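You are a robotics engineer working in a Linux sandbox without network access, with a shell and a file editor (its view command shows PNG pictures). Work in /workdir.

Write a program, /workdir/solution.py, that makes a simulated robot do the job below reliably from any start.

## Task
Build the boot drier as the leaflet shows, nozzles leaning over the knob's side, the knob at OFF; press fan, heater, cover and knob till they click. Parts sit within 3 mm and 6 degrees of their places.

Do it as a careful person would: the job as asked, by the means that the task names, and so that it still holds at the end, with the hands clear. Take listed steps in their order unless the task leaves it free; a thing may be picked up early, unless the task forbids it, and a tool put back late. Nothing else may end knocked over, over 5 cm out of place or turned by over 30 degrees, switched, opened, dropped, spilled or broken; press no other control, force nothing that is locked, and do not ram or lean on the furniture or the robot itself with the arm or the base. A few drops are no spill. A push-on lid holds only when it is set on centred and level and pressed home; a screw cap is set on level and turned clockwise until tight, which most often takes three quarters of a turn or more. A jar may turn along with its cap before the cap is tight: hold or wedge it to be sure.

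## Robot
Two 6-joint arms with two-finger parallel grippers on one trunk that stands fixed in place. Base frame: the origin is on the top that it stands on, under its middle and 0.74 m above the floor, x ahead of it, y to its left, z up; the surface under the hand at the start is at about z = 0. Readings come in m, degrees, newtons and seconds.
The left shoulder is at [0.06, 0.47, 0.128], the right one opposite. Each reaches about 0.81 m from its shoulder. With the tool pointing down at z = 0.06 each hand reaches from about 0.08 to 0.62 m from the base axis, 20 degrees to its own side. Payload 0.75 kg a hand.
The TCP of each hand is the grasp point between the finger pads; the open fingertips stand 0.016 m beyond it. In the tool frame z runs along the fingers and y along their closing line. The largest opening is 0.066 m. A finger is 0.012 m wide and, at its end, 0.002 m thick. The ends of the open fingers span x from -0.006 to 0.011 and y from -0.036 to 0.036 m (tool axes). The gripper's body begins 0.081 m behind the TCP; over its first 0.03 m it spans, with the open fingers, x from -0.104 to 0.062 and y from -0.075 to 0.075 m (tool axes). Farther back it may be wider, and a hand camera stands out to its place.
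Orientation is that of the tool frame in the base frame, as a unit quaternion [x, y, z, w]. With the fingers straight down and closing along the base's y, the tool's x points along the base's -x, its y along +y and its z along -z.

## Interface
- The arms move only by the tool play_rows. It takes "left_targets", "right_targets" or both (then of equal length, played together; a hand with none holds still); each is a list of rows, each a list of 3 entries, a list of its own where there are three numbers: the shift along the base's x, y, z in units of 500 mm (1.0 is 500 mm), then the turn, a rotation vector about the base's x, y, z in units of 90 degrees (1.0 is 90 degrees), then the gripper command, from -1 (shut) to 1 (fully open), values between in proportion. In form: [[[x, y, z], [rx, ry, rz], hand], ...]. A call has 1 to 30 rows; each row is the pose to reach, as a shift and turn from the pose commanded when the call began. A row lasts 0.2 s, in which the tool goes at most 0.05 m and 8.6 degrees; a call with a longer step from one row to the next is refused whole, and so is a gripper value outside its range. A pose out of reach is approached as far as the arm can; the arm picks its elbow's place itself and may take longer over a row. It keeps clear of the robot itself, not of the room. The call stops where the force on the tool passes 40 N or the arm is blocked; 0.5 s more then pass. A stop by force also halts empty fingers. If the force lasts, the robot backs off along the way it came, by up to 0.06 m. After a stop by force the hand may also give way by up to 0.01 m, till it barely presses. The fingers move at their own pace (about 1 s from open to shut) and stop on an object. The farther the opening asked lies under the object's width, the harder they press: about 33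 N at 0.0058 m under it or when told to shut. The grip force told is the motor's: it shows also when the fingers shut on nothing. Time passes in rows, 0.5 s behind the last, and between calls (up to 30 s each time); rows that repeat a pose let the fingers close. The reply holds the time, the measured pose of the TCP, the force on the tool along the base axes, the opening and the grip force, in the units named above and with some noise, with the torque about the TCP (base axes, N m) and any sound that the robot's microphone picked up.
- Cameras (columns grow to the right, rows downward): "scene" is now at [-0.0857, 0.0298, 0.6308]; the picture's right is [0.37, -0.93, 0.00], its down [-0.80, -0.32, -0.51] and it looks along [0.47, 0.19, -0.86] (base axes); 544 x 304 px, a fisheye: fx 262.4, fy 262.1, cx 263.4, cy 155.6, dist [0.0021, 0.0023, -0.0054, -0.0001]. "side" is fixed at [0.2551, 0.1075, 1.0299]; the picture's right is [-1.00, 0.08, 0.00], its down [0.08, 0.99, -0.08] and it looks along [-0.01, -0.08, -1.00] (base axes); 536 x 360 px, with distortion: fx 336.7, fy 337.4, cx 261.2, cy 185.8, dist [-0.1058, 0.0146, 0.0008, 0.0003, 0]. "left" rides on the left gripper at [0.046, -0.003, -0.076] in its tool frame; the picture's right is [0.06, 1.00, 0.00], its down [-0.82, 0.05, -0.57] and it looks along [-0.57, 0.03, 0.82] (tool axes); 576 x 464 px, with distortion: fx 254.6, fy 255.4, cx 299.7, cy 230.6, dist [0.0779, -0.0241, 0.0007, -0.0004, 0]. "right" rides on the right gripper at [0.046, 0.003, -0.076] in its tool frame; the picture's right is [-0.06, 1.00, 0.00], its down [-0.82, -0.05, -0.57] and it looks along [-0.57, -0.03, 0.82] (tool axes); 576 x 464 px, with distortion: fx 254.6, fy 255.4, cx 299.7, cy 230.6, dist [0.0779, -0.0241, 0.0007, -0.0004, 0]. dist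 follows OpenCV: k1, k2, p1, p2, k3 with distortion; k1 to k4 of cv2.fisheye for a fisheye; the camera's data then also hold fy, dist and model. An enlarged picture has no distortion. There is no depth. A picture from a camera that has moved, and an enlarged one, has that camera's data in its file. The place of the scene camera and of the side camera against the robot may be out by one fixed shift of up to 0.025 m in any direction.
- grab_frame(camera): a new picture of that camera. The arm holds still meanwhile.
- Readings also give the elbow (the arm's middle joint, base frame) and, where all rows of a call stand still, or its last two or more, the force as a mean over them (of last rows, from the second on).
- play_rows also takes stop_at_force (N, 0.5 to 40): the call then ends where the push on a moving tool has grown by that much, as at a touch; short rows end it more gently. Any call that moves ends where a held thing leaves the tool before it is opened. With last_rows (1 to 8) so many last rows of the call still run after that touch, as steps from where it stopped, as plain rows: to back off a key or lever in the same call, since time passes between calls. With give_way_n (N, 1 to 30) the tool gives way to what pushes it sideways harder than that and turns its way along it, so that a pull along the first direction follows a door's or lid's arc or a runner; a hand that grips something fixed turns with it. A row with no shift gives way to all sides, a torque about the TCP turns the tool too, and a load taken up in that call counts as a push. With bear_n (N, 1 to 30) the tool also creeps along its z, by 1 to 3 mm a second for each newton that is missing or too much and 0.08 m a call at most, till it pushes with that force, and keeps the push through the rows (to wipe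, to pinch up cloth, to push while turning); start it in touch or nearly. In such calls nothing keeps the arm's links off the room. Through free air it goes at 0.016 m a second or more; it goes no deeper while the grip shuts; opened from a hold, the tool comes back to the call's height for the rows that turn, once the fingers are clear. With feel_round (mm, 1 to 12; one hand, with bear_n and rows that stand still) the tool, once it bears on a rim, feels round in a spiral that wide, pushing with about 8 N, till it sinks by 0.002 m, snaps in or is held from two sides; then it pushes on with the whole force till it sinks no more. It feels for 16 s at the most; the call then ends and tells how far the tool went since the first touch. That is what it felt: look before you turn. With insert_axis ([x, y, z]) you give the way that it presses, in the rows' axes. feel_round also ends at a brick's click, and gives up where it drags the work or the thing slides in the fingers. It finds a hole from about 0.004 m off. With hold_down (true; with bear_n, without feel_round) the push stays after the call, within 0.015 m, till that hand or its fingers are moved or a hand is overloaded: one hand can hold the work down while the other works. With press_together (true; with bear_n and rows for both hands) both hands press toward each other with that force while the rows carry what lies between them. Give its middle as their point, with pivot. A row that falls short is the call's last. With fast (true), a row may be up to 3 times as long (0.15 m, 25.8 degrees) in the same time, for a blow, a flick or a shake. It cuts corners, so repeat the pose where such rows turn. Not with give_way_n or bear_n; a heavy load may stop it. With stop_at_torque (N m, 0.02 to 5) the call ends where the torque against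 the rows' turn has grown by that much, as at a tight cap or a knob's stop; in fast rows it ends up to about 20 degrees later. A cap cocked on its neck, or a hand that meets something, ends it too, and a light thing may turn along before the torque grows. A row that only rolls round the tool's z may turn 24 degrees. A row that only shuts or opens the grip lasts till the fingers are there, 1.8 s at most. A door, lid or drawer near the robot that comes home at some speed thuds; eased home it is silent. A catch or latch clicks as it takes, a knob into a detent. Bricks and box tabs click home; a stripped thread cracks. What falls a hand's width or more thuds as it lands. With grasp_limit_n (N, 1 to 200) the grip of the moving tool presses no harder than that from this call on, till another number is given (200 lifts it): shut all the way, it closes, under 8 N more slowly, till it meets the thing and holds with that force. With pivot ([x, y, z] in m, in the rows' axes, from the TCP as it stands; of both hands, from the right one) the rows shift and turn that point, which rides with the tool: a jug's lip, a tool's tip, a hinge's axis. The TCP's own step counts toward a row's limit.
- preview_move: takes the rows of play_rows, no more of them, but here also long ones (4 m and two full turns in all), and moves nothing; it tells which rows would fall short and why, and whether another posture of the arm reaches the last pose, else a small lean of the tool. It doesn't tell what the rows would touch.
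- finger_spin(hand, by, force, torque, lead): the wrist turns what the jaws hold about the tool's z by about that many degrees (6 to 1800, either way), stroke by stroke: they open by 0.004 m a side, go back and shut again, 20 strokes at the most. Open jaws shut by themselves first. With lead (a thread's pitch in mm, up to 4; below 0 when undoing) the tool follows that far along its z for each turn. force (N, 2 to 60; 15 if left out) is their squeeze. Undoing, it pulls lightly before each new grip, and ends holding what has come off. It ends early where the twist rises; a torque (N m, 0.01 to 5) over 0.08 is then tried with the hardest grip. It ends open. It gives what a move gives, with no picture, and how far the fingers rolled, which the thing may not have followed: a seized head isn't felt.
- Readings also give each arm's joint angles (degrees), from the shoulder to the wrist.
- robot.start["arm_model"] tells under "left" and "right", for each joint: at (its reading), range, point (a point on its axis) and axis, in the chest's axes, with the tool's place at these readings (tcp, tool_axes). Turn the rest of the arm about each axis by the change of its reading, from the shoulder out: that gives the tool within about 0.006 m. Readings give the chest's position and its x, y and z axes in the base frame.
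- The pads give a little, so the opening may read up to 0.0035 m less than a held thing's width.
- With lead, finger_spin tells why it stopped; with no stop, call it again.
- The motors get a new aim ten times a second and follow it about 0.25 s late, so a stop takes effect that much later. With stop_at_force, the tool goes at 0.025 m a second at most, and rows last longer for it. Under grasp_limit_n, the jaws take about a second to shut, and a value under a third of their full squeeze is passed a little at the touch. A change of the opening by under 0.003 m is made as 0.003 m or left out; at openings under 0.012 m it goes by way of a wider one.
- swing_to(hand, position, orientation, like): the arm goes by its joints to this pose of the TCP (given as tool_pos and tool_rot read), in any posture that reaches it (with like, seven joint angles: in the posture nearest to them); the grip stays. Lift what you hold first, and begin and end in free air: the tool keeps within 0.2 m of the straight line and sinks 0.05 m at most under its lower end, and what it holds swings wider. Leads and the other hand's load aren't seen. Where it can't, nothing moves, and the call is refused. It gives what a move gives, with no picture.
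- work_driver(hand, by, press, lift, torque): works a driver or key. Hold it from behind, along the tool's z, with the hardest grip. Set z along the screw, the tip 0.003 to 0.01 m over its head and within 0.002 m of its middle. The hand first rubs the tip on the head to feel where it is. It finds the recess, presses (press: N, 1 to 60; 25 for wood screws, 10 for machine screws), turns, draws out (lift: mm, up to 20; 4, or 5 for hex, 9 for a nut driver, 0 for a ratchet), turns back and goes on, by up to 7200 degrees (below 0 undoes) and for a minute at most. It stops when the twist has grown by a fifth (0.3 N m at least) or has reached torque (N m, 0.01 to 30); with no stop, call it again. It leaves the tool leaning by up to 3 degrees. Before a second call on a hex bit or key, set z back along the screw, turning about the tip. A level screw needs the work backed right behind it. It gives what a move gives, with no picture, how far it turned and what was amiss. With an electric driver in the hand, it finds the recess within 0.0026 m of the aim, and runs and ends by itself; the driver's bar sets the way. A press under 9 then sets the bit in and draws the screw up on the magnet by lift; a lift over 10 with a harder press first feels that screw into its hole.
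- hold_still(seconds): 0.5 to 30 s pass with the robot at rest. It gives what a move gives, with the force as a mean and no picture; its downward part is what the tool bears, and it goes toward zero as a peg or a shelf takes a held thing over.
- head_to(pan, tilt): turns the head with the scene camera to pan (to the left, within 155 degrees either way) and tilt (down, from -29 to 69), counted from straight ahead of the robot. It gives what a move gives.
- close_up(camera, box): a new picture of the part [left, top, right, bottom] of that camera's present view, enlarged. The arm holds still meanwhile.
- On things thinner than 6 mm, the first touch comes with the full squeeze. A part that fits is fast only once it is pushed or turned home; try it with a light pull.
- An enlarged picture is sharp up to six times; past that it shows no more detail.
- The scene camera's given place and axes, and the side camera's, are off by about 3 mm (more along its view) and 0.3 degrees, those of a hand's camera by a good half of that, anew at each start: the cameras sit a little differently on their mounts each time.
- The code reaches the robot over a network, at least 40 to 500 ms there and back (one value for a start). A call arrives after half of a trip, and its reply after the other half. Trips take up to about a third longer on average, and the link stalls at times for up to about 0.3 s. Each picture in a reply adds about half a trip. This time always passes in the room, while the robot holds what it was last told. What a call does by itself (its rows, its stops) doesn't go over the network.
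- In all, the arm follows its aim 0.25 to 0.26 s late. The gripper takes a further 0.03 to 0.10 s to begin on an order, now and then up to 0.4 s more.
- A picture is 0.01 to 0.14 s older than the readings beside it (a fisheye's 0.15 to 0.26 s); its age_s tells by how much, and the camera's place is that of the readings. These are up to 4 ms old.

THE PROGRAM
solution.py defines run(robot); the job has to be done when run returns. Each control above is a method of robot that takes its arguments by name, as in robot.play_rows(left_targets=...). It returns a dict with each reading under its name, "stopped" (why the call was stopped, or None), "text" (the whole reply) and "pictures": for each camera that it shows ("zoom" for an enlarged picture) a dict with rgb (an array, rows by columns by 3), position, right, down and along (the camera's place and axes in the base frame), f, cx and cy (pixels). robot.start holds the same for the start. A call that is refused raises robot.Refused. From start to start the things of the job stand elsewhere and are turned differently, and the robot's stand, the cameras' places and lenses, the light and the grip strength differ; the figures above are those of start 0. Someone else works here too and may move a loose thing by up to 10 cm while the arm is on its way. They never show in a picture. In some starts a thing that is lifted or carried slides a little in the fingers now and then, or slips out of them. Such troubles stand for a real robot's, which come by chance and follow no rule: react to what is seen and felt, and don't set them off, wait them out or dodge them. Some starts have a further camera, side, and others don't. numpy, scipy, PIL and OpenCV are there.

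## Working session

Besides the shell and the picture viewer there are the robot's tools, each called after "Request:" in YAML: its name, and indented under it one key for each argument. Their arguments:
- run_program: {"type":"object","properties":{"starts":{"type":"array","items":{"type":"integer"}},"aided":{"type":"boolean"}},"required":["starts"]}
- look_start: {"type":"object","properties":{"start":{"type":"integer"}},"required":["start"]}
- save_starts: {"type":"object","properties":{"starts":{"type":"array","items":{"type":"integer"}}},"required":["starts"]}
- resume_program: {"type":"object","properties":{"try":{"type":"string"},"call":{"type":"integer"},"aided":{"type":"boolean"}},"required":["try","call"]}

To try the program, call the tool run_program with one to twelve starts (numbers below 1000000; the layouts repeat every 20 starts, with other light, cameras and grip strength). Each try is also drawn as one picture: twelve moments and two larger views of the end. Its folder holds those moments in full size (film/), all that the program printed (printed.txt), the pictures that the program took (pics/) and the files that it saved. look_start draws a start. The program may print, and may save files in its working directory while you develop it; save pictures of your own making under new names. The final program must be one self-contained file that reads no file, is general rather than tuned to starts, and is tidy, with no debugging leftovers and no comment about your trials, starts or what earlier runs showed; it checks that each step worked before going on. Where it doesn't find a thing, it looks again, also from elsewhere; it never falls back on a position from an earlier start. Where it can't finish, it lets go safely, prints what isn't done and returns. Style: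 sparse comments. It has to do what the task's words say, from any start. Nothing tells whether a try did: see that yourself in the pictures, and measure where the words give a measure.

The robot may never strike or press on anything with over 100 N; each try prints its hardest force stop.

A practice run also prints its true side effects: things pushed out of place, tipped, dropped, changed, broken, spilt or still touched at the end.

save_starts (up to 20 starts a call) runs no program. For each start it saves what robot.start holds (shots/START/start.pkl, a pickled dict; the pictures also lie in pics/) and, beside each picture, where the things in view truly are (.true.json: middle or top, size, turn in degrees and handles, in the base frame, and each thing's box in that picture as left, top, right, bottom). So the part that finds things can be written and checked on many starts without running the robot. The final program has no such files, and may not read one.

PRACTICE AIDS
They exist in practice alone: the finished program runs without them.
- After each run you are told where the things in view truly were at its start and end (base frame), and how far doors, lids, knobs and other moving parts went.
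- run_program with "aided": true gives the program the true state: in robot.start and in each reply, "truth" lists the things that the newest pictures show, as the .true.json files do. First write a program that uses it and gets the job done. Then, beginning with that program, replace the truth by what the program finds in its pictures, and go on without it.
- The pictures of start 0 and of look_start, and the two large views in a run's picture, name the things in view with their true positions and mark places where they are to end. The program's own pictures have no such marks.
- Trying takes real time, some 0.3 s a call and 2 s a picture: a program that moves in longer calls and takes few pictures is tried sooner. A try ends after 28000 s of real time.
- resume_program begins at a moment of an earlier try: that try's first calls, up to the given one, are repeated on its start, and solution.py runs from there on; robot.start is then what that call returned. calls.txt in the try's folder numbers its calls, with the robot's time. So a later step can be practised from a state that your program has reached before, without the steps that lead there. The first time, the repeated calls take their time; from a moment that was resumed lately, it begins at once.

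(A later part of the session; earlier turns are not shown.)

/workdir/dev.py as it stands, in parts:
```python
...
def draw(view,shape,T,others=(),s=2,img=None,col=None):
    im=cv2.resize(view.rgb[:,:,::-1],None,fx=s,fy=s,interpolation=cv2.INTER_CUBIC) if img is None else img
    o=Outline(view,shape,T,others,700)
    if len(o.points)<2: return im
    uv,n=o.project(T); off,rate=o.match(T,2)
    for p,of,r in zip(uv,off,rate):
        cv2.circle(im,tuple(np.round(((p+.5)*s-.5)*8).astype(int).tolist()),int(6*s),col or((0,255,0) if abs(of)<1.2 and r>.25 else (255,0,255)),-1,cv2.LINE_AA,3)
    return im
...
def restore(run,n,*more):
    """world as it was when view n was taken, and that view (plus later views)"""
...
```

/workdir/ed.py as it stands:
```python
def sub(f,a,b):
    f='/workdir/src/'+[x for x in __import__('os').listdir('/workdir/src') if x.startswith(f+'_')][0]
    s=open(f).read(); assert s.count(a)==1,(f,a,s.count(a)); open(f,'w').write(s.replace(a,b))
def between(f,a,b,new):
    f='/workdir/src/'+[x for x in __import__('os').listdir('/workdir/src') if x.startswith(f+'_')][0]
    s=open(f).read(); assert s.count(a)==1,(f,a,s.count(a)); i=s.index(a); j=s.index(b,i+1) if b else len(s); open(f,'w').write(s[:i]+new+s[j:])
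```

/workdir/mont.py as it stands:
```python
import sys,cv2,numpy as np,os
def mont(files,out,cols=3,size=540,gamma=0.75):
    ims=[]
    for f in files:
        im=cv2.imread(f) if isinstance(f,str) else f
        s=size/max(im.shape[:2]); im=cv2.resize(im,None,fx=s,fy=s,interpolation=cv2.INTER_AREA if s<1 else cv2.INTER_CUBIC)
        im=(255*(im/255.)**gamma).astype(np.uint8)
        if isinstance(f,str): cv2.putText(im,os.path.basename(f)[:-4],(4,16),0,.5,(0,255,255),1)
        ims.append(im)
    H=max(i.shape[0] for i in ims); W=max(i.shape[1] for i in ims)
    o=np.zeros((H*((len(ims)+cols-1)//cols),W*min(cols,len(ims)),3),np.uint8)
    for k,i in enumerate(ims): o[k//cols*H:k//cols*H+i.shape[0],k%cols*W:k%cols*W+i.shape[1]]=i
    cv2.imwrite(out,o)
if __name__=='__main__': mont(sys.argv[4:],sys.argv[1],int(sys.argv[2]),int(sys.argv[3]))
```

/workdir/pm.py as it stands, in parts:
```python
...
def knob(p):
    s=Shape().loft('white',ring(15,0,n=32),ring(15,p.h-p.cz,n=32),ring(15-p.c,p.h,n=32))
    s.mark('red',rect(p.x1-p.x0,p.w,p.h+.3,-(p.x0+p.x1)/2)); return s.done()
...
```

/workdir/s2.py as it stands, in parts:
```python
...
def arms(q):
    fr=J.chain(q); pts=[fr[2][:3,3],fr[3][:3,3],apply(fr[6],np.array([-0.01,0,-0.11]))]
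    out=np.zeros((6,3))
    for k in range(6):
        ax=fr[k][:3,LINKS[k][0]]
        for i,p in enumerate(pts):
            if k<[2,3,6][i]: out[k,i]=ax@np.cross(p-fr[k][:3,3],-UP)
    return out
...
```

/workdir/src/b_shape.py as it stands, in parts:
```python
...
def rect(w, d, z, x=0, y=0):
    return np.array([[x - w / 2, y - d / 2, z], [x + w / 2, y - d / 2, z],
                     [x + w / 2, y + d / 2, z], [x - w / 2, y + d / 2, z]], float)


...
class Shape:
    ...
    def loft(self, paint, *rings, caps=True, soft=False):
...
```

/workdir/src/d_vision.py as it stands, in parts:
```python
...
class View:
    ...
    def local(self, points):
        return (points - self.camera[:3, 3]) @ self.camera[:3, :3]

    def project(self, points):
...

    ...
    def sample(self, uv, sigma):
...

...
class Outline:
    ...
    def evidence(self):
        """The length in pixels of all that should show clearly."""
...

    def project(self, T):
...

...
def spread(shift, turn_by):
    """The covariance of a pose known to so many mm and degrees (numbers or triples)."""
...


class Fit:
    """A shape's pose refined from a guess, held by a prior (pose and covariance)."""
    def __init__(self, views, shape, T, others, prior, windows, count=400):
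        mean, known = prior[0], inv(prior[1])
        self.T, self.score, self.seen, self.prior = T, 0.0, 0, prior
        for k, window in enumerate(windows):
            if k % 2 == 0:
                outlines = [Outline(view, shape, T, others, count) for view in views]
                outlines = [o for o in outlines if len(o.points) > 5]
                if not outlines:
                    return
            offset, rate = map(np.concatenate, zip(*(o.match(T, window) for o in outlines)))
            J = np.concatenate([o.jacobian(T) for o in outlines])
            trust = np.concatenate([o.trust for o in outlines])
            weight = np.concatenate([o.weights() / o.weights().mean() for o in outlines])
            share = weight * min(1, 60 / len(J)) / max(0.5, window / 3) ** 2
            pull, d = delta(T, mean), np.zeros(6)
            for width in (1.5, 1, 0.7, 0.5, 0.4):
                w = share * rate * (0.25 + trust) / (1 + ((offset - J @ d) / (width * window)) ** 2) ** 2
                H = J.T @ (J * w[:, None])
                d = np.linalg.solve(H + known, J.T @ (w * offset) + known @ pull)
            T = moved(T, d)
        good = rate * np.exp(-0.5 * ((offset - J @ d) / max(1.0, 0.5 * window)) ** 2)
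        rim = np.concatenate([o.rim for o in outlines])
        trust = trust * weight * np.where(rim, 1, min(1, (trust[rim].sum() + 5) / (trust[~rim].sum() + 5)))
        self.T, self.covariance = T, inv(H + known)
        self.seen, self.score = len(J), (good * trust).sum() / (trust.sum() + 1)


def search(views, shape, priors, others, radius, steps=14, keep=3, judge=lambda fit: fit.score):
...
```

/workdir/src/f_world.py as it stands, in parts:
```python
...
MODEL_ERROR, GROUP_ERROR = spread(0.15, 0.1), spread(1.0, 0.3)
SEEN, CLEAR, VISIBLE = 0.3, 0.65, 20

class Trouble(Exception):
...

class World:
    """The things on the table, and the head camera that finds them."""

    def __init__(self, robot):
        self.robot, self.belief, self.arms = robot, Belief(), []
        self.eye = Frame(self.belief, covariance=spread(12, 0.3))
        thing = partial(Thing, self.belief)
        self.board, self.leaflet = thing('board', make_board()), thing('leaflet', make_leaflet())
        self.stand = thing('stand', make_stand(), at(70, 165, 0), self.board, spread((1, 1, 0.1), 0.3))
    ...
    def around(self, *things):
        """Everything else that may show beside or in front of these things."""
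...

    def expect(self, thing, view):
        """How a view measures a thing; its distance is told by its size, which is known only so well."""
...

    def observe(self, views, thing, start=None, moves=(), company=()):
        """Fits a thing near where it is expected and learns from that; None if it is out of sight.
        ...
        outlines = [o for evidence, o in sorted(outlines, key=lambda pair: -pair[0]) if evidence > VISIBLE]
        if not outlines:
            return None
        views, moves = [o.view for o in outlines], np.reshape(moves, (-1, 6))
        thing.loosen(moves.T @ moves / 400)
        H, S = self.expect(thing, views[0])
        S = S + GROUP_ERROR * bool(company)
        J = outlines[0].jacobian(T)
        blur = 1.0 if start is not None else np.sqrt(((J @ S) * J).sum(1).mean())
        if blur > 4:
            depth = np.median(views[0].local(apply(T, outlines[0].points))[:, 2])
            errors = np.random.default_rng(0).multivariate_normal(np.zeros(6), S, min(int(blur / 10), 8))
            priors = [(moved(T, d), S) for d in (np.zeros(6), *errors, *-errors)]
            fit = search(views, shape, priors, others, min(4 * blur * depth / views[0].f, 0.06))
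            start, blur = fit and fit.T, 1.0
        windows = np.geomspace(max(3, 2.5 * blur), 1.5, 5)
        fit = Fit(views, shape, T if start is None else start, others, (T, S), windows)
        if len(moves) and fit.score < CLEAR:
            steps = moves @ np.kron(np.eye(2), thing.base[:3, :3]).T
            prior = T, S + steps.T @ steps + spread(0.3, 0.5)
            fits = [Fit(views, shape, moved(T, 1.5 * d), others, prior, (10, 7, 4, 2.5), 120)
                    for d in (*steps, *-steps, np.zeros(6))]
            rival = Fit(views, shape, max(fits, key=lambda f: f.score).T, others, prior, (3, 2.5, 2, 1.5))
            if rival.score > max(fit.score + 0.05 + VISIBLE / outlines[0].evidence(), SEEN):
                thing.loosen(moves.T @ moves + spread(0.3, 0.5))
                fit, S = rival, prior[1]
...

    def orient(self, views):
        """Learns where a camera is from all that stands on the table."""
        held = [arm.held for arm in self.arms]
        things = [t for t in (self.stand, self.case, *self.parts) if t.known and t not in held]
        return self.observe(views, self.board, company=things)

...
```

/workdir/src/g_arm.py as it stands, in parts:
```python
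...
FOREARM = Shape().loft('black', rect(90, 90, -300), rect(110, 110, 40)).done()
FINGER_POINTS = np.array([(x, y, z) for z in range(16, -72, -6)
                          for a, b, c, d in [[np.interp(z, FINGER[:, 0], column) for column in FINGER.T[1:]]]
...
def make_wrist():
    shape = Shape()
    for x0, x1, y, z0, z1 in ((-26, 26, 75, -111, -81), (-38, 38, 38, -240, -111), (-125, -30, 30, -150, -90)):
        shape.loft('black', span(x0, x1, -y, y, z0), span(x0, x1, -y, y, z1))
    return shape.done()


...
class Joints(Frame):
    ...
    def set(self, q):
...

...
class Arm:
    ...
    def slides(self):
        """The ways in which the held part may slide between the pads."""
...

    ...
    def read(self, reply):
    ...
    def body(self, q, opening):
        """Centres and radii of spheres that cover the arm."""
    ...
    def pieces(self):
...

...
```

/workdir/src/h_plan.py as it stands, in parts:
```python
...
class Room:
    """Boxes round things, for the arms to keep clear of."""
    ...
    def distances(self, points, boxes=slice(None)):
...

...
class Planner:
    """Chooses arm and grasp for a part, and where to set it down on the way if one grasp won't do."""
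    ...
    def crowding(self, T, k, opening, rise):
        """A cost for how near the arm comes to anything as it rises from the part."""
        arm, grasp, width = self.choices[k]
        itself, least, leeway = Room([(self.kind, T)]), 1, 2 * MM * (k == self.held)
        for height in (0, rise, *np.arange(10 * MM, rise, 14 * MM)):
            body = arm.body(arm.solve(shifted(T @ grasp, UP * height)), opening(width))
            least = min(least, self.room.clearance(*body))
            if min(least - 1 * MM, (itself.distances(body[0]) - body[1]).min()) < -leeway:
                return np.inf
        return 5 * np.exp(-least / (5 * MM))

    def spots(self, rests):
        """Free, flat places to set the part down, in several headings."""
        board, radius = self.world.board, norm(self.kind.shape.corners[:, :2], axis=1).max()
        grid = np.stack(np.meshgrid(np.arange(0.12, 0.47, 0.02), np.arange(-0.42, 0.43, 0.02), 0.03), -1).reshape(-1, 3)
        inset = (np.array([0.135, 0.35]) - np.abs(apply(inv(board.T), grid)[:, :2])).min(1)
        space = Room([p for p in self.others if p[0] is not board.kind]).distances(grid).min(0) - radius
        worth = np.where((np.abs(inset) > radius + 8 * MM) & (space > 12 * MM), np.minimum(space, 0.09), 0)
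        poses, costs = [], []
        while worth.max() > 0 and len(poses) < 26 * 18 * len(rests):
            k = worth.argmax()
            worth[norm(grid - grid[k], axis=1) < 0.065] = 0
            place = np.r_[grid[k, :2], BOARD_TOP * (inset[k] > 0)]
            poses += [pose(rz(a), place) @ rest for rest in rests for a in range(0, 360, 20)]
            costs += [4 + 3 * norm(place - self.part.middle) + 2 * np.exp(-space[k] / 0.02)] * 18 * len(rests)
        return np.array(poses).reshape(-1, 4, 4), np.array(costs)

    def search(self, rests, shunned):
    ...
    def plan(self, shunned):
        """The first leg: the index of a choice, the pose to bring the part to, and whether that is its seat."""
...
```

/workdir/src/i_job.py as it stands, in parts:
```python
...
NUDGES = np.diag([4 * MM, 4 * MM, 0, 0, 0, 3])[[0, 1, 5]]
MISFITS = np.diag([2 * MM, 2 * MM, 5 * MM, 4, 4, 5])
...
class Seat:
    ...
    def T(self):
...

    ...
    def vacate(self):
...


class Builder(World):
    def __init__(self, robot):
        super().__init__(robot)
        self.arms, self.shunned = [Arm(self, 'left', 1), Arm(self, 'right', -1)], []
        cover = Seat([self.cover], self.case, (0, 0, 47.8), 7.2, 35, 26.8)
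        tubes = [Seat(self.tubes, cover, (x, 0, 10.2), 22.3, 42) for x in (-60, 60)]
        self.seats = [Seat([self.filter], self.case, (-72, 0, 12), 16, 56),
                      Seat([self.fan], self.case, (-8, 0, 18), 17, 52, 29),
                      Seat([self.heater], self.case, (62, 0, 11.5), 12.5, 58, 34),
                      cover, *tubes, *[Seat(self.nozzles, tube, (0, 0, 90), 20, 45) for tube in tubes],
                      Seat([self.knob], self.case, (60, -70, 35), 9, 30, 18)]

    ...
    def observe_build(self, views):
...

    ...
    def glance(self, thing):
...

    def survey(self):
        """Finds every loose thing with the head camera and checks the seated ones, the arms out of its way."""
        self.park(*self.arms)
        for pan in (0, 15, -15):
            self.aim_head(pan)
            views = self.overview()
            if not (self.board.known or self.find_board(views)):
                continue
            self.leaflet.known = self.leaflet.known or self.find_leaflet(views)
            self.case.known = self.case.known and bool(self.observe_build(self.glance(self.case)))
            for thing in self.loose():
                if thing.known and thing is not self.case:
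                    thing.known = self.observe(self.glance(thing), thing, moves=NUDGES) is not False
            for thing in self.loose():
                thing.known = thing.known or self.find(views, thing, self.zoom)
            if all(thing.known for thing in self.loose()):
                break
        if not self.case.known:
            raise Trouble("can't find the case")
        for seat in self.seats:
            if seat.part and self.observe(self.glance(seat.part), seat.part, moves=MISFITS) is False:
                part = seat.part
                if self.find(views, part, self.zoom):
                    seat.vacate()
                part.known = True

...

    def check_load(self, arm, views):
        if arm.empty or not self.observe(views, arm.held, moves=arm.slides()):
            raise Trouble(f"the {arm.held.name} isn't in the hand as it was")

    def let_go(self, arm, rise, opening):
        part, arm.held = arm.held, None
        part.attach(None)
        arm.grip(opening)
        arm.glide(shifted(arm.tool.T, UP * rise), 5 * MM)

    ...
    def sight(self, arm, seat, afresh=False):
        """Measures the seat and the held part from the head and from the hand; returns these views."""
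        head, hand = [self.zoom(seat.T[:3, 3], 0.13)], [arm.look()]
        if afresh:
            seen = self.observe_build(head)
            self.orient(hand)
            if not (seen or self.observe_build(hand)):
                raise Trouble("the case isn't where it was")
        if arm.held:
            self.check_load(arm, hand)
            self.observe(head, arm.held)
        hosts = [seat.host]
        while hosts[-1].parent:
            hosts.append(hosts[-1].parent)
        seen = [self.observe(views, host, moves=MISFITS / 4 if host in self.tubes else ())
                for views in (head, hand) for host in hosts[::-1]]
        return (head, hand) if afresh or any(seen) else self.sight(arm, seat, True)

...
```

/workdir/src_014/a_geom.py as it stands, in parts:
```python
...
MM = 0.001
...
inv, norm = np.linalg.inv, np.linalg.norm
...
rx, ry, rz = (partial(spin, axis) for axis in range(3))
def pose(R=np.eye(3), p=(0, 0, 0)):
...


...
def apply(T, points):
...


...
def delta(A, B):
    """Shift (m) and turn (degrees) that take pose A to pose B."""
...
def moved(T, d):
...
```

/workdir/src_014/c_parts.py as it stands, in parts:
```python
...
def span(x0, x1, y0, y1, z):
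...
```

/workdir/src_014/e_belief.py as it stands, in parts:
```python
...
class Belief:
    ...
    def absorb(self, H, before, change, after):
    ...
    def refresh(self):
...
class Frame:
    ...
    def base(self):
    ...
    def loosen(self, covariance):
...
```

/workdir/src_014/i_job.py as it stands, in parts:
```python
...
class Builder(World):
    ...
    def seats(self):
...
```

View /workdir/v/m.png

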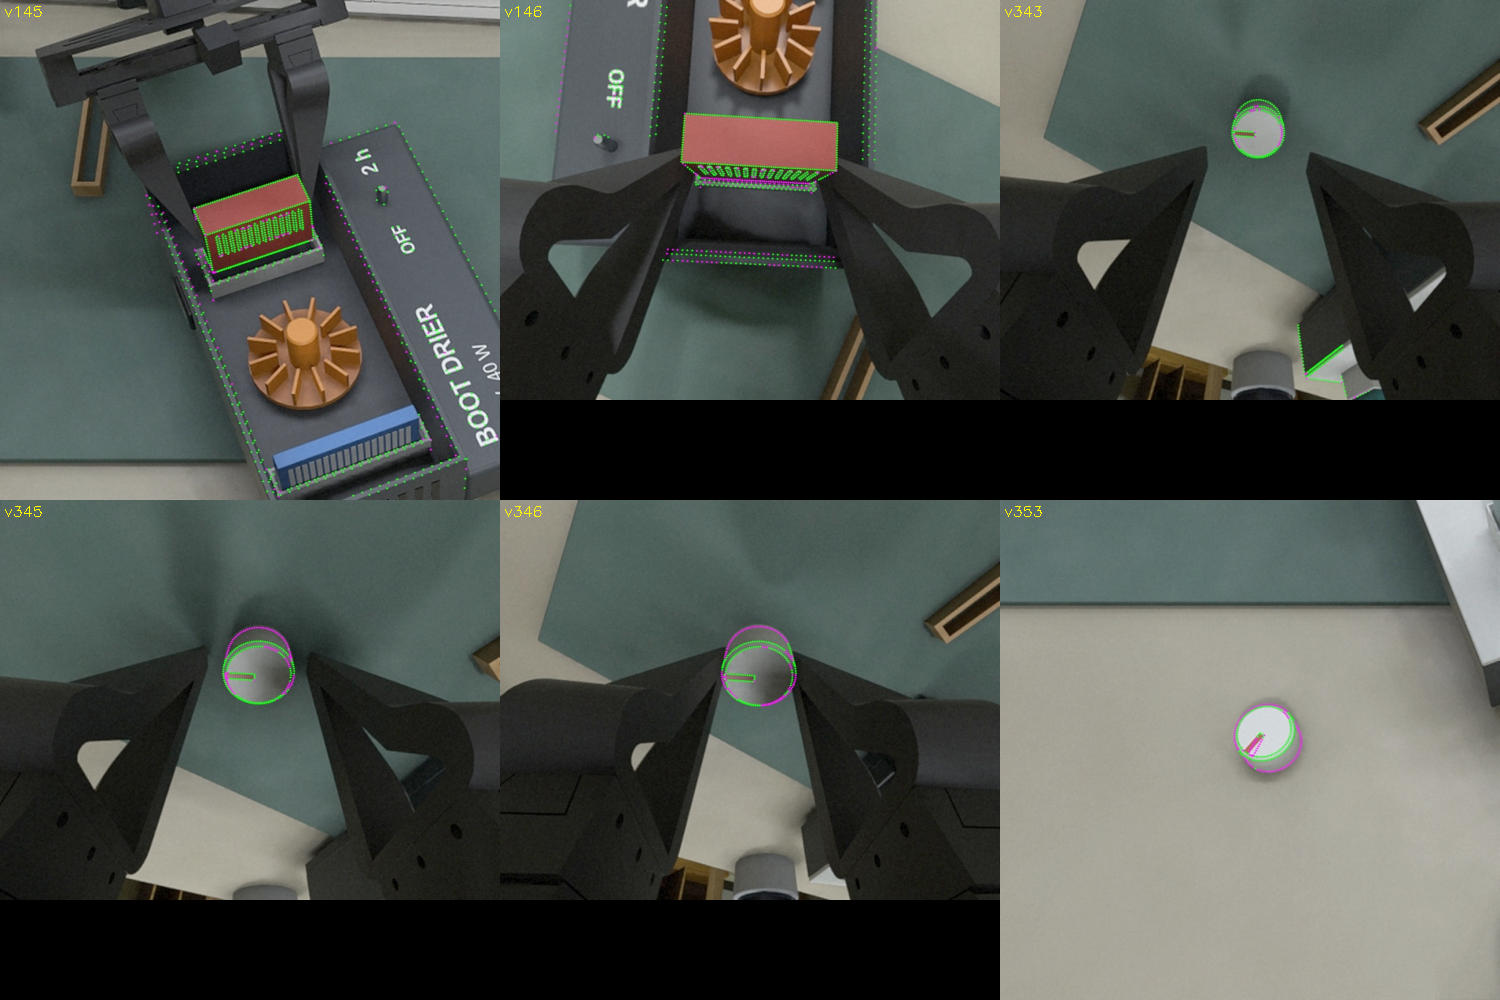

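```bash
cd /workdir && cat > e3.py <<'E'
from ed import *
sub('h',"itself, least, leeway = Room([(self.kind, T)]), 1, 2 * MM * (k == self.held)","itself, least, held = Room([(self.kind, T)]), 1, k == self.held")
sub('h',"if min(least - 1 * MM, (itself.distances(body[0]) - body[1]).min()) < -leeway:","if least < 0 if held else least < 1 * MM or (itself.distances(body[0]) - body[1]).min() < 0:")
sub('h',"""            costs += [4 + 3 * norm(place - self.part.middle) + 2 * np.exp(-space[k] / 0.02)] * 18 * len(rests)""",
"""            pale = self.kind.paint == 'white' and inset[k] < 0
            costs += [4 + 3 * norm(place - self.part.middle) + 2 * np.exp(-space[k] / 0.02) + 2 * pale] * 18 * len(rests)""")
sub('g',"""        shape.loft('black', span(x0, x1, -y, y, z0), span(x0, x1, -y, y, z1))
    return""","""        shape.loft('black', span(x0, x1, -y, y, z0), span(x0, x1, -y, y, z1))
    shape.loft('black', *[rect(50, 54, z) @ ry(-35).T + [46, 0, -76] for z in (-36, 4)])
    return""")
sub('g',"for z in range(16, -72, -6)","for z in range(16, -72, -4)")
sub('d',"self.T, self.score, self.seen, self.prior = T, 0.0, 0, prior","self.T, self.score, self.support, self.seen, self.prior = T, 0.0, 0.0, 0, prior")
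sub('d',"""(good * trust).sum() / (trust.sum() + 1)
""","""(good * trust).sum() / (trust.sum() + 1)
        self.support = self.score * sum(o.evidence() for o in outlines)
""")
between('f',"        if len(moves) and fit.score < CLEAR:","    def orient(",'''        angle = pointer_error(views[0], fit.T) if thing is self.knob and not given else 0
        if abs(angle) > 5:
            twist = np.r_[0, 0, 0, thing.local[:3, 2] * angle]
            thing.loosen(np.outer(twist, twist))
            return self.observe(views, thing, fit.T @ pose(rz(angle)), moves)
        least = FAINT if len(moves) else SEEN
        if len(moves) and fit.score < CLEAR:
            steps = moves @ np.kron(np.eye(2), thing.base[:3, :3]).T
            rival = self.rival(views, shape, T, others, S, steps)
            if rival.score > max(fit.score + 0.05, SEEN) and rival.support > fit.support + VISIBLE:
                thing.loosen(4 * moves.T @ moves + spread(0.3, 0.5))
                fit, S = rival, rival.prior[1]
        if fit.score < least:
            return False
        self.belief.absorb(H, S, delta(T, fit.T), fit.covariance)
        return True

    def rival(self, views, shape, T, others, S, steps):
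        """The best fit if a thing has moved by some such steps."""
        prior = T, S + 4 * steps.T @ steps + spread(0.3, 0.5)
        fits = [Fit(views, shape, moved(T, 1.5 * d), others, prior, (10, 7, 4, 2.5), 120)
                for d in (*steps, *-steps, np.zeros(6))]
        if max(fit.score for fit in fits) < CLEAR:
            guesses = [(moved(T, k * d), prior[1]) for d in steps for k in (-5, -2.5, 1, 2.5, 5)]
            fits += filter(None, [search(views, shape, guesses, others, 18 * MM, keep=4)])
        return Fit(views, shape, max(fits, key=lambda fit: fit.score).T, others, prior, (3, 2.5, 2, 1.5))

''')
sub('f',"        blur = 1.0 if start is not None else np.sqrt(((J @ S) * J).sum(1).mean())","        given = start is not None\n        blur = 1.0 if given else np.sqrt(((J @ S) * J).sum(1).mean())")
sub('f',"SEEN, CLEAR, VISIBLE = 0.3, 0.65, 20","FAINT, SEEN, CLEAR = 0.22, 0.3, 0.65  # shares of an outline that match\nVISIBLE = 20  # pixels of outline")
sub('f',"class World:",'''def pointer_error(view, T):
    """By how many degrees the knob's red mark is turned from where this pose has it."""
    angles = np.arange(-180, 180, 2)
    points = apply(pose(rz(angles)), np.array([(-r, 0, 18.4) for r in range(6, 13)]) * MM)
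    logs = np.log(view.sample(view.project(points @ T[:3, :3].T + T[:3, 3]), 1.0) + 8)
    red = (logs[..., 0] - logs[..., 1]).mean(1)
    red -= np.median(red)
    if red.max() < 0.15 or (red > 0.5 * red.max()).mean() > 0.12 or (view.camera - T)[:3, 3] @ T[:3, 2] < 0:
        return 0
    return np.degrees(np.angle(np.maximum(red - 0.5 * red.max(), 0) @ np.exp(1j * np.radians(angles))))


class World:''')
between('i',"    def check_load(","    def let_go(",'''    def confirm(self, glances, thing, moves):
        """Looks at a thing from several sides; whether any of them showed it."""
        return any([self.observe(views, thing, moves=moves) for views in glances])

    def check_load(self, arm, hand, head=None):
        if arm.empty or not self.confirm((hand, head or self.glance(arm.held)), arm.held, arm.slides()):
            raise Trouble(f"the {arm.held.name} isn't in the hand as it was")

''')
sub('i',"""            self.check_load(arm, hand)
            self.observe(head, arm.held)
""","""            self.check_load(arm, hand, head)
""")
sub('i',"return (head, hand) if afresh","return (hand, head) if afresh")
between('i',"        part = seat.part\n        seen = [self.observe(views, part, moves=MISFITS)","            seat.vacate()","""        part = seat.part
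        if not (self.confirm(self.sight(arm, seat, True), part, MISFITS) or seat.snapped):
""")
sub('i',"(60, -70, 35), 9, 30, 18)","(60, -70, 34.2), 9.8, 31, 18)")
sub('i',"tries=8","tries=12")
E
python3 e3.py; cat > b1.py <<'E'
from dev import *
import re
w,v=restore('015_start0',293); t=w.seats[5].part; w.observe_build([v]); T0=t.T; print('tube',w.observe([v],t,moves=MISFITS),delta(T0,t.T)*U)
for n in (349,353,378,390,346):
    w,v=restore('015_start0',n); w.orient([v]); T0=w.knob.T; a=w.arms[0]
    print('knob',n,'%.0f'%pointer_error(v,T0),w.observe([v],w.knob,moves=a.slides() if a.held else NUDGES),delta(T0,w.knob.T)*U,'%.1f'%pointer_error(v,w.knob.T))
w,v=restore('015_start0',138); a=w.arms[0]; print(a.held and a.held.name); p=Planner(w,w.heater,w.seats[2],a); print(p.plan([])[::2])
rng=np.random.default_rng(1); res={}
for run in ('015_start0','015_start5'):
  log=open('runs/%s/log.txt'%run).read().split('\n')
  for i,l in enumerate(log):
    if ' in hand' not in l: continue
    n=int(re.search(r'obs v(\d+)',log[i-1]).group(1))
    for rep in range(4):
        w,v=restore(run,n); a=[a for a in w.arms if a.held][0]; p=a.held
        w.observe([v],p,moves=a.slides()); ref=p.local
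        m=a.slides(); d=(rng.normal(size=4)*[2,1.5,1.7,0.3])@m if rep else np.zeros(6); p.local=moved(ref,d); w.belief.refresh(); t0=time.time()
        r=w.observe([v],p,moves=a.slides()); e=delta(ref@pose(p=p.kind.shape.middle),p.local@pose(p=p.kind.shape.middle))*U
        ok=norm(e[:3])<2 and norm(e[3:])<3; res.setdefault(p.name,[]).append('ok' if ok else 'WRONG' if r else 'unseen')
        if not ok: print(run,n,p.name,r,d*U,e,'%.1fs'%(time.time()-t0))
for k,x in res.items(): print(k,{s:x.count(s) for s in set(x)})
E
time python3 b1.py
```

```text
tube True [ 0.71 -3.56 -0.3   0.14 -0.48 -9.95]
knob 349 -27 True [  0.59   0.87   0.    -0.58   0.32 -10.83] -0.5
knob 353 -30 True [  0.04   2.07   0.03  -0.17   0.35 -12.53] 0.1
knob 378 -17 True [  0.03   0.15  -0.17   0.1    1.34 -14.32] -0.4
knob 390 -17 True [ -0.03   0.16  -0.23   0.3    1.64 -14.82] -0.3
knob 346 2 True [ 0.15 -0.37  0.06  0.63 -0.98 -0.63] -0.7
heater
(np.int64(366), np.False_)
015_start0 24 filter True [ 2.62 -0.    1.98  0.   -5.48  0.7 ] [ 4.35  0.03  1.98  0.09 -5.23  0.45] 0.7s
015_start0 24 filter True [ 2.34 -0.    1.33  0.    0.29  0.66] [ 1.96  0.03  1.49  0.03 -0.22  0.22] 0.7s
015_start0 262 tube True [-15.75   0.56  -3.02   0.   -10.02  -1.33] [-3.87 -0.05 -0.67  0.04 -4.13 -0.13] 0.7s
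015_start0 262 tube True [ 5.05 -0.39 -1.08  0.    2.4   0.91] [-3.86 -0.01 -0.71 -0.01 -4.13 -0.09] 0.7s
015_start0 262 tube True [10.16  0.15  6.44  0.   12.49 -0.36] [-3.9   0.04 -0.64 -0.03 -4.12 -0.1 ] 0.7s
015_start0 332 nozzle True [-0.9   0.    3.81  0.    0.35  0.02] [-0.8   0.01  2.17  0.04  0.2   0.04] 0.6s
015_start0 346 knob True [  4.07   0.    -6.84   0.   -25.16   0.74] [ 1.17 -0.05 -1.72  0.58  2.72  2.87] 0.6s
015_start0 346 knob True [ 12.71   0.    -4.49   0.   -12.76   0.71] [ 1.14 -0.02 -1.63  0.43  2.7   1.91] 0.6s
015_start0 346 knob True [-5.76  0.   -2.27  0.   -3.55  0.64] [ 1.08 -0.12 -1.54  0.42  2.84  2.93] 0.6s
015_start5 27 filter True [-3.38 -0.    1.25  0.   -1.8  -1.01] [-2.29  0.03  0.84  0.1  -1.08 -0.52] 0.6s
015_start5 27 filter True [-1.88 -0.   -4.28  0.    0.07 -1.35] [ 1.14  0.03 -0.18  0.1  -3.16 -0.04] 0.7s
015_start5 27 filter True [-6.84 -0.    6.56  0.   -0.54 -0.06] [-6.65 -0.01  6.61  0.06 -0.46 -0.14] 0.6s
015_start5 167 knob True [ 3.02  0.06 -2.58  0.    6.92 -0.56] [ 1.69  0.03 -2.08 -0.04  6.49 -0.41] 0.0s
filter {'WRONG': 5, 'ok': 3}
fan {'ok': 8}
heater {'ok': 16}
cover {'ok': 8}
tube {'WRONG': 3, 'ok': 17}
nozzle {'WRONG': 1, 'ok': 15}
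knob {'WRONG': 4, 'ok': 8}
real	1m54.770s
user	2m10.003s
sys	0m1.141s
```

```bash
cd /workdir && cat > b2.py <<'E'
from dev import *
w,v=restore('015_start0',293); t=w.seats[5].part; w.observe_build([v]); T0=t.T; o=w.around(t)
S=w.expect(t,v)[1]; f=Fit([v],t.kind.shape,T0,o,(T0,S),(3,2.5,2,1.5)); r=w.rival([v],t.kind.shape,T0,o,S,MISFITS@np.kron(np.eye(2),t.base[:3,:3]).T)
print(f.score,f.support,r.score,r.support)
ims=[draw(v,t.kind.shape,T,o) for T in (f.T,r.T)]
im=draw(v,t.kind.shape,T0,[],col=(0,255,255))
for s,T in w.arms[1].pieces(): im=draw(v,s,T,[],img=im,col=(255,255,0))
ims.append(im)
mont(ims,'v/m.png',3,520)
E
python3 b2.py
```

```text
0.4229214637375136 34.32380038000239 0.5864940715295622 60.520266061114654
```

View /workdir/v/m.png

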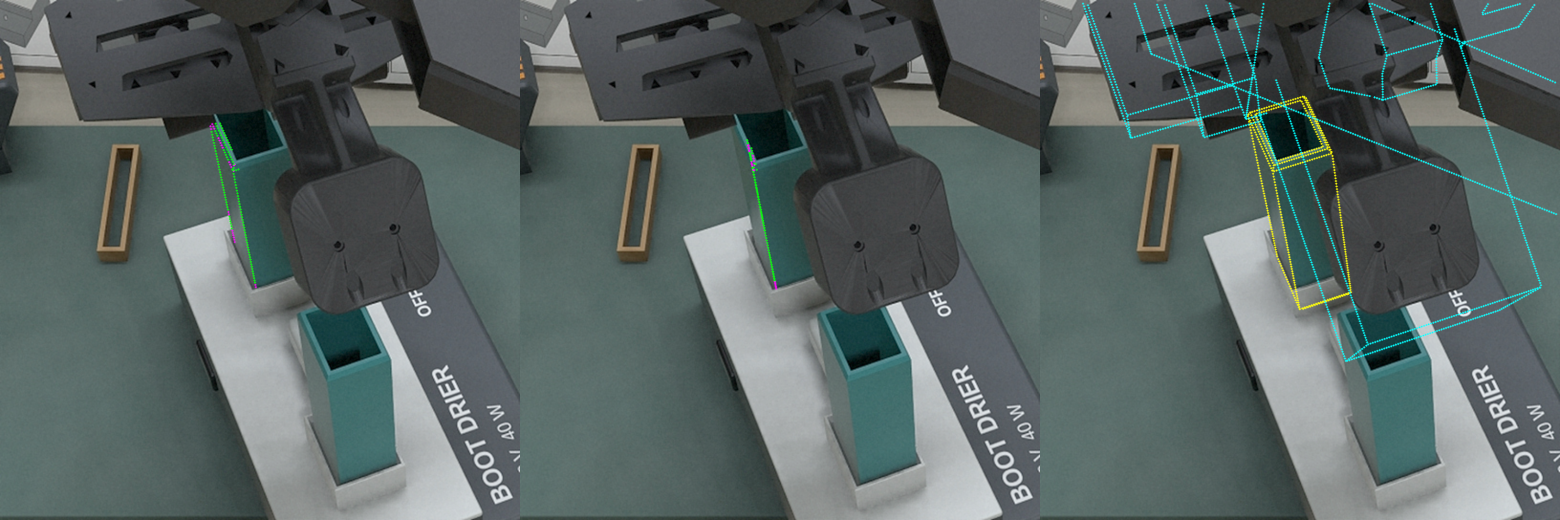

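```bash
cd /workdir && ls && wc -l src/* && cat mk.sh && cat src/a_* src/b_*
```

```text
P.json
b1.py
b2.py
ba.py
dev.py
e1.py
e2.py
e3.py
ed.py
exp1.py
f3.sh
grid.py
k1.py
k2.py
lib0.py
m1.py
m2.py
m3.py
m4.py
m5.py
m6.py
m7.py
mk.sh
mont.py
pics
pm.py
runs
s1.py
s2.py
s3.py
sh.py
shots
solution.py
src
src_008
src_014
start0
t1.py
t2.py
t3.py
t4.py
t5.py
t6.py
t7.py
t8.py
t9.py
v
zdev.py
   74 src/a_geom.py
   72 src/b_shape.py
  172 src/c_parts.py
  240 src/d_vision.py
   93 src/e_belief.py
  292 src/f_world.py
  292 src/g_arm.py
  190 src/h_plan.py
  389 src/i_job.py
 1814 total
cd /workdir; cat src/*.py > solution.py; [ "$1" = final ] || cat zdev.py >> solution.py; python3 -c "import ast;ast.parse(open('solution.py').read())"; python3 -m pyflakes solution.py 2>/dev/null | head
from contextlib import suppress
from functools import partial

import cv2
import numpy as np
from scipy.spatial.transform import Rotation

MM = 0.001
EYE = np.eye(4)
UP = np.array([0, 0, 1.0])
inv, norm = np.linalg.inv, np.linalg.norm


# ---------------------------------------------------------------- geometry

def turn(vector):
    return cv2.Rodrigues(np.radians(np.array(vector, float)))[0]


def spin(axis, degrees):
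    a, i, j = np.radians(degrees), (axis + 1) % 3, (axis + 2) % 3
    R = np.zeros(np.shape(a) + (3, 3))
    R[..., axis, axis] = 1
    R[..., i, i] = R[..., j, j] = np.cos(a)
    R[..., j, i], R[..., i, j] = np.sin(a), -np.sin(a)
    return R


rx, ry, rz = (partial(spin, axis) for axis in range(3))


def pose(R=np.eye(3), p=(0, 0, 0)):
    T = np.zeros(np.broadcast_shapes(R.shape[:-2], np.shape(p)[:-1]) + (4, 4))
    T[..., :3, :3], T[..., :3, 3], T[..., 3, 3] = R, p, 1
    return T


def at(x, y, z, R=np.eye(3)):
    return pose(R, np.array([x, y, z]) * MM)


def apply(T, points):
    if T.ndim == 2:
        return points @ T[:3, :3].T + T[:3, 3]
    return points @ T[:, :3, :3].transpose(0, 2, 1) + T[:, None, :3, 3]


def rotvec(R):
    return Rotation.from_matrix(R[:3, :3]).as_rotvec(degrees=True)


def unit(v):
    return v / np.maximum(norm(v, axis=-1, keepdims=True), 1e-12)


def shifted(T, d):
    return pose(T[..., :3, :3], T[..., :3, 3] + d)


def delta(A, B):
    """Shift (m) and turn (degrees) that take pose A to pose B."""
    return np.r_[B[:3, 3] - A[:3, 3], rotvec(B[:3, :3] @ A[:3, :3].T)]


def moved(T, d):
    return pose(turn(d[3:]) @ T[:3, :3], T[:3, 3] + d[:3])


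def tilt_of(T):
    return np.degrees(np.arccos(np.clip(T[..., 2, 2], -1, 1)))


def yaw_of(T):
    return np.degrees(np.arctan2(T[1, 0] - T[0, 1], T[0, 0] + T[1, 1]))


# ---------------------------------------------------------------- shapes

PAINT = {name: np.log(np.array(rgb, float) + 8) for name, rgb in dict(
    black=(30, 30, 30), dark=(72, 74, 77), white=(215, 215, 212), grey=(186, 186, 181),
    steel=(115, 115, 114), vent=(92, 92, 97), orange=(205, 118, 55), red=(160, 66, 60), blue=(72, 112, 170),
    teal=(80, 142, 141), wood=(160, 120, 80), board=(76, 93, 86), table=(175, 165, 145)).items()}


def rect(w, d, z, x=0, y=0):
    return np.array([[x - w / 2, y - d / 2, z], [x + w / 2, y - d / 2, z],
                     [x + w / 2, y + d / 2, z], [x - w / 2, y + d / 2, z]], float)


def ring(r, z, x=0, y=0, n=24):
    a = np.arange(n) * 2 * np.pi / n
    return np.c_[x + r * np.cos(a), y + r * np.sin(a), np.full(n, z)]


class Shape:
    """A surface of flat faces, given in mm, with the edges that show in a picture."""

    def __init__(self):
        self.faces, self.edges, self.colours, self.backdrop = [], [], set(), False

    def face(self, points, paint):
        p = points * MM
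        self.colours.add(paint)
        normal = unit(np.cross(p - p[0], np.roll(p, -1, 0) - p[0]).sum(0))
        self.faces += [(p[[0, k, k + 1]], normal, PAINT[paint]) for k in range(1, len(p) - 1)]
        return [(a, b, normal) for a, b in zip(p, np.roll(p, -1, 0))]

    def loft(self, paint, *rings, caps=True, soft=False):
        sides = []
        for low, high in zip(rings, rings[1:]):
            for k in range(len(low)):
                sides += self.face(np.array([low[k - 1], low[k], high[k], high[k - 1]]), paint)
        if caps:
            sides += self.face(rings[0][::-1], paint) + self.face(rings[-1], paint)
        seen = {}
        for a, b, normal in sides:
            other = seen.pop((b.tobytes(), a.tobytes()), None)
            if other is None:
                seen[a.tobytes(), b.tobytes()] = normal
            elif np.cross(normal, other) @ (b - a) > 1e-9:
                self.edges.append((a, b, normal, other, not soft and normal @ other < 0.95))
        return self

    def mark(self, paint, points):
        self.edges += [(a, b, n, n, True) for a, b, n in self.face(points, paint)]
        return self

    def done(self):
        self.tris, self.normals, self.paints = map(np.array, zip(*self.faces))
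        self.a, self.b, self.left, self.right, self.sharp = map(np.array, zip(*self.edges))
        return self.bound(np.unique(self.tris.reshape(-1, 3), axis=0))

    def bound(self, corners):
        self.corners, self.middle = corners, (corners.min(0) + corners.max(0)) / 2
        self.radius = norm(corners - self.middle, axis=1).max()
        return self


def merge(pieces):
    """One shape made of several placed ones."""
    whole = Shape()
    for names, place in ((('tris', 'a', 'b', 'corners'), apply), (('paints', 'sharp'), lambda T, v: v),
                         (('normals', 'left', 'right'), lambda T, v: v @ T[:3, :3].T)):
        for name in names:
            setattr(whole, name, np.concatenate([place(T, getattr(shape, name)) for shape, T in pieces]))
    return whole.bound(whole.corners)
```

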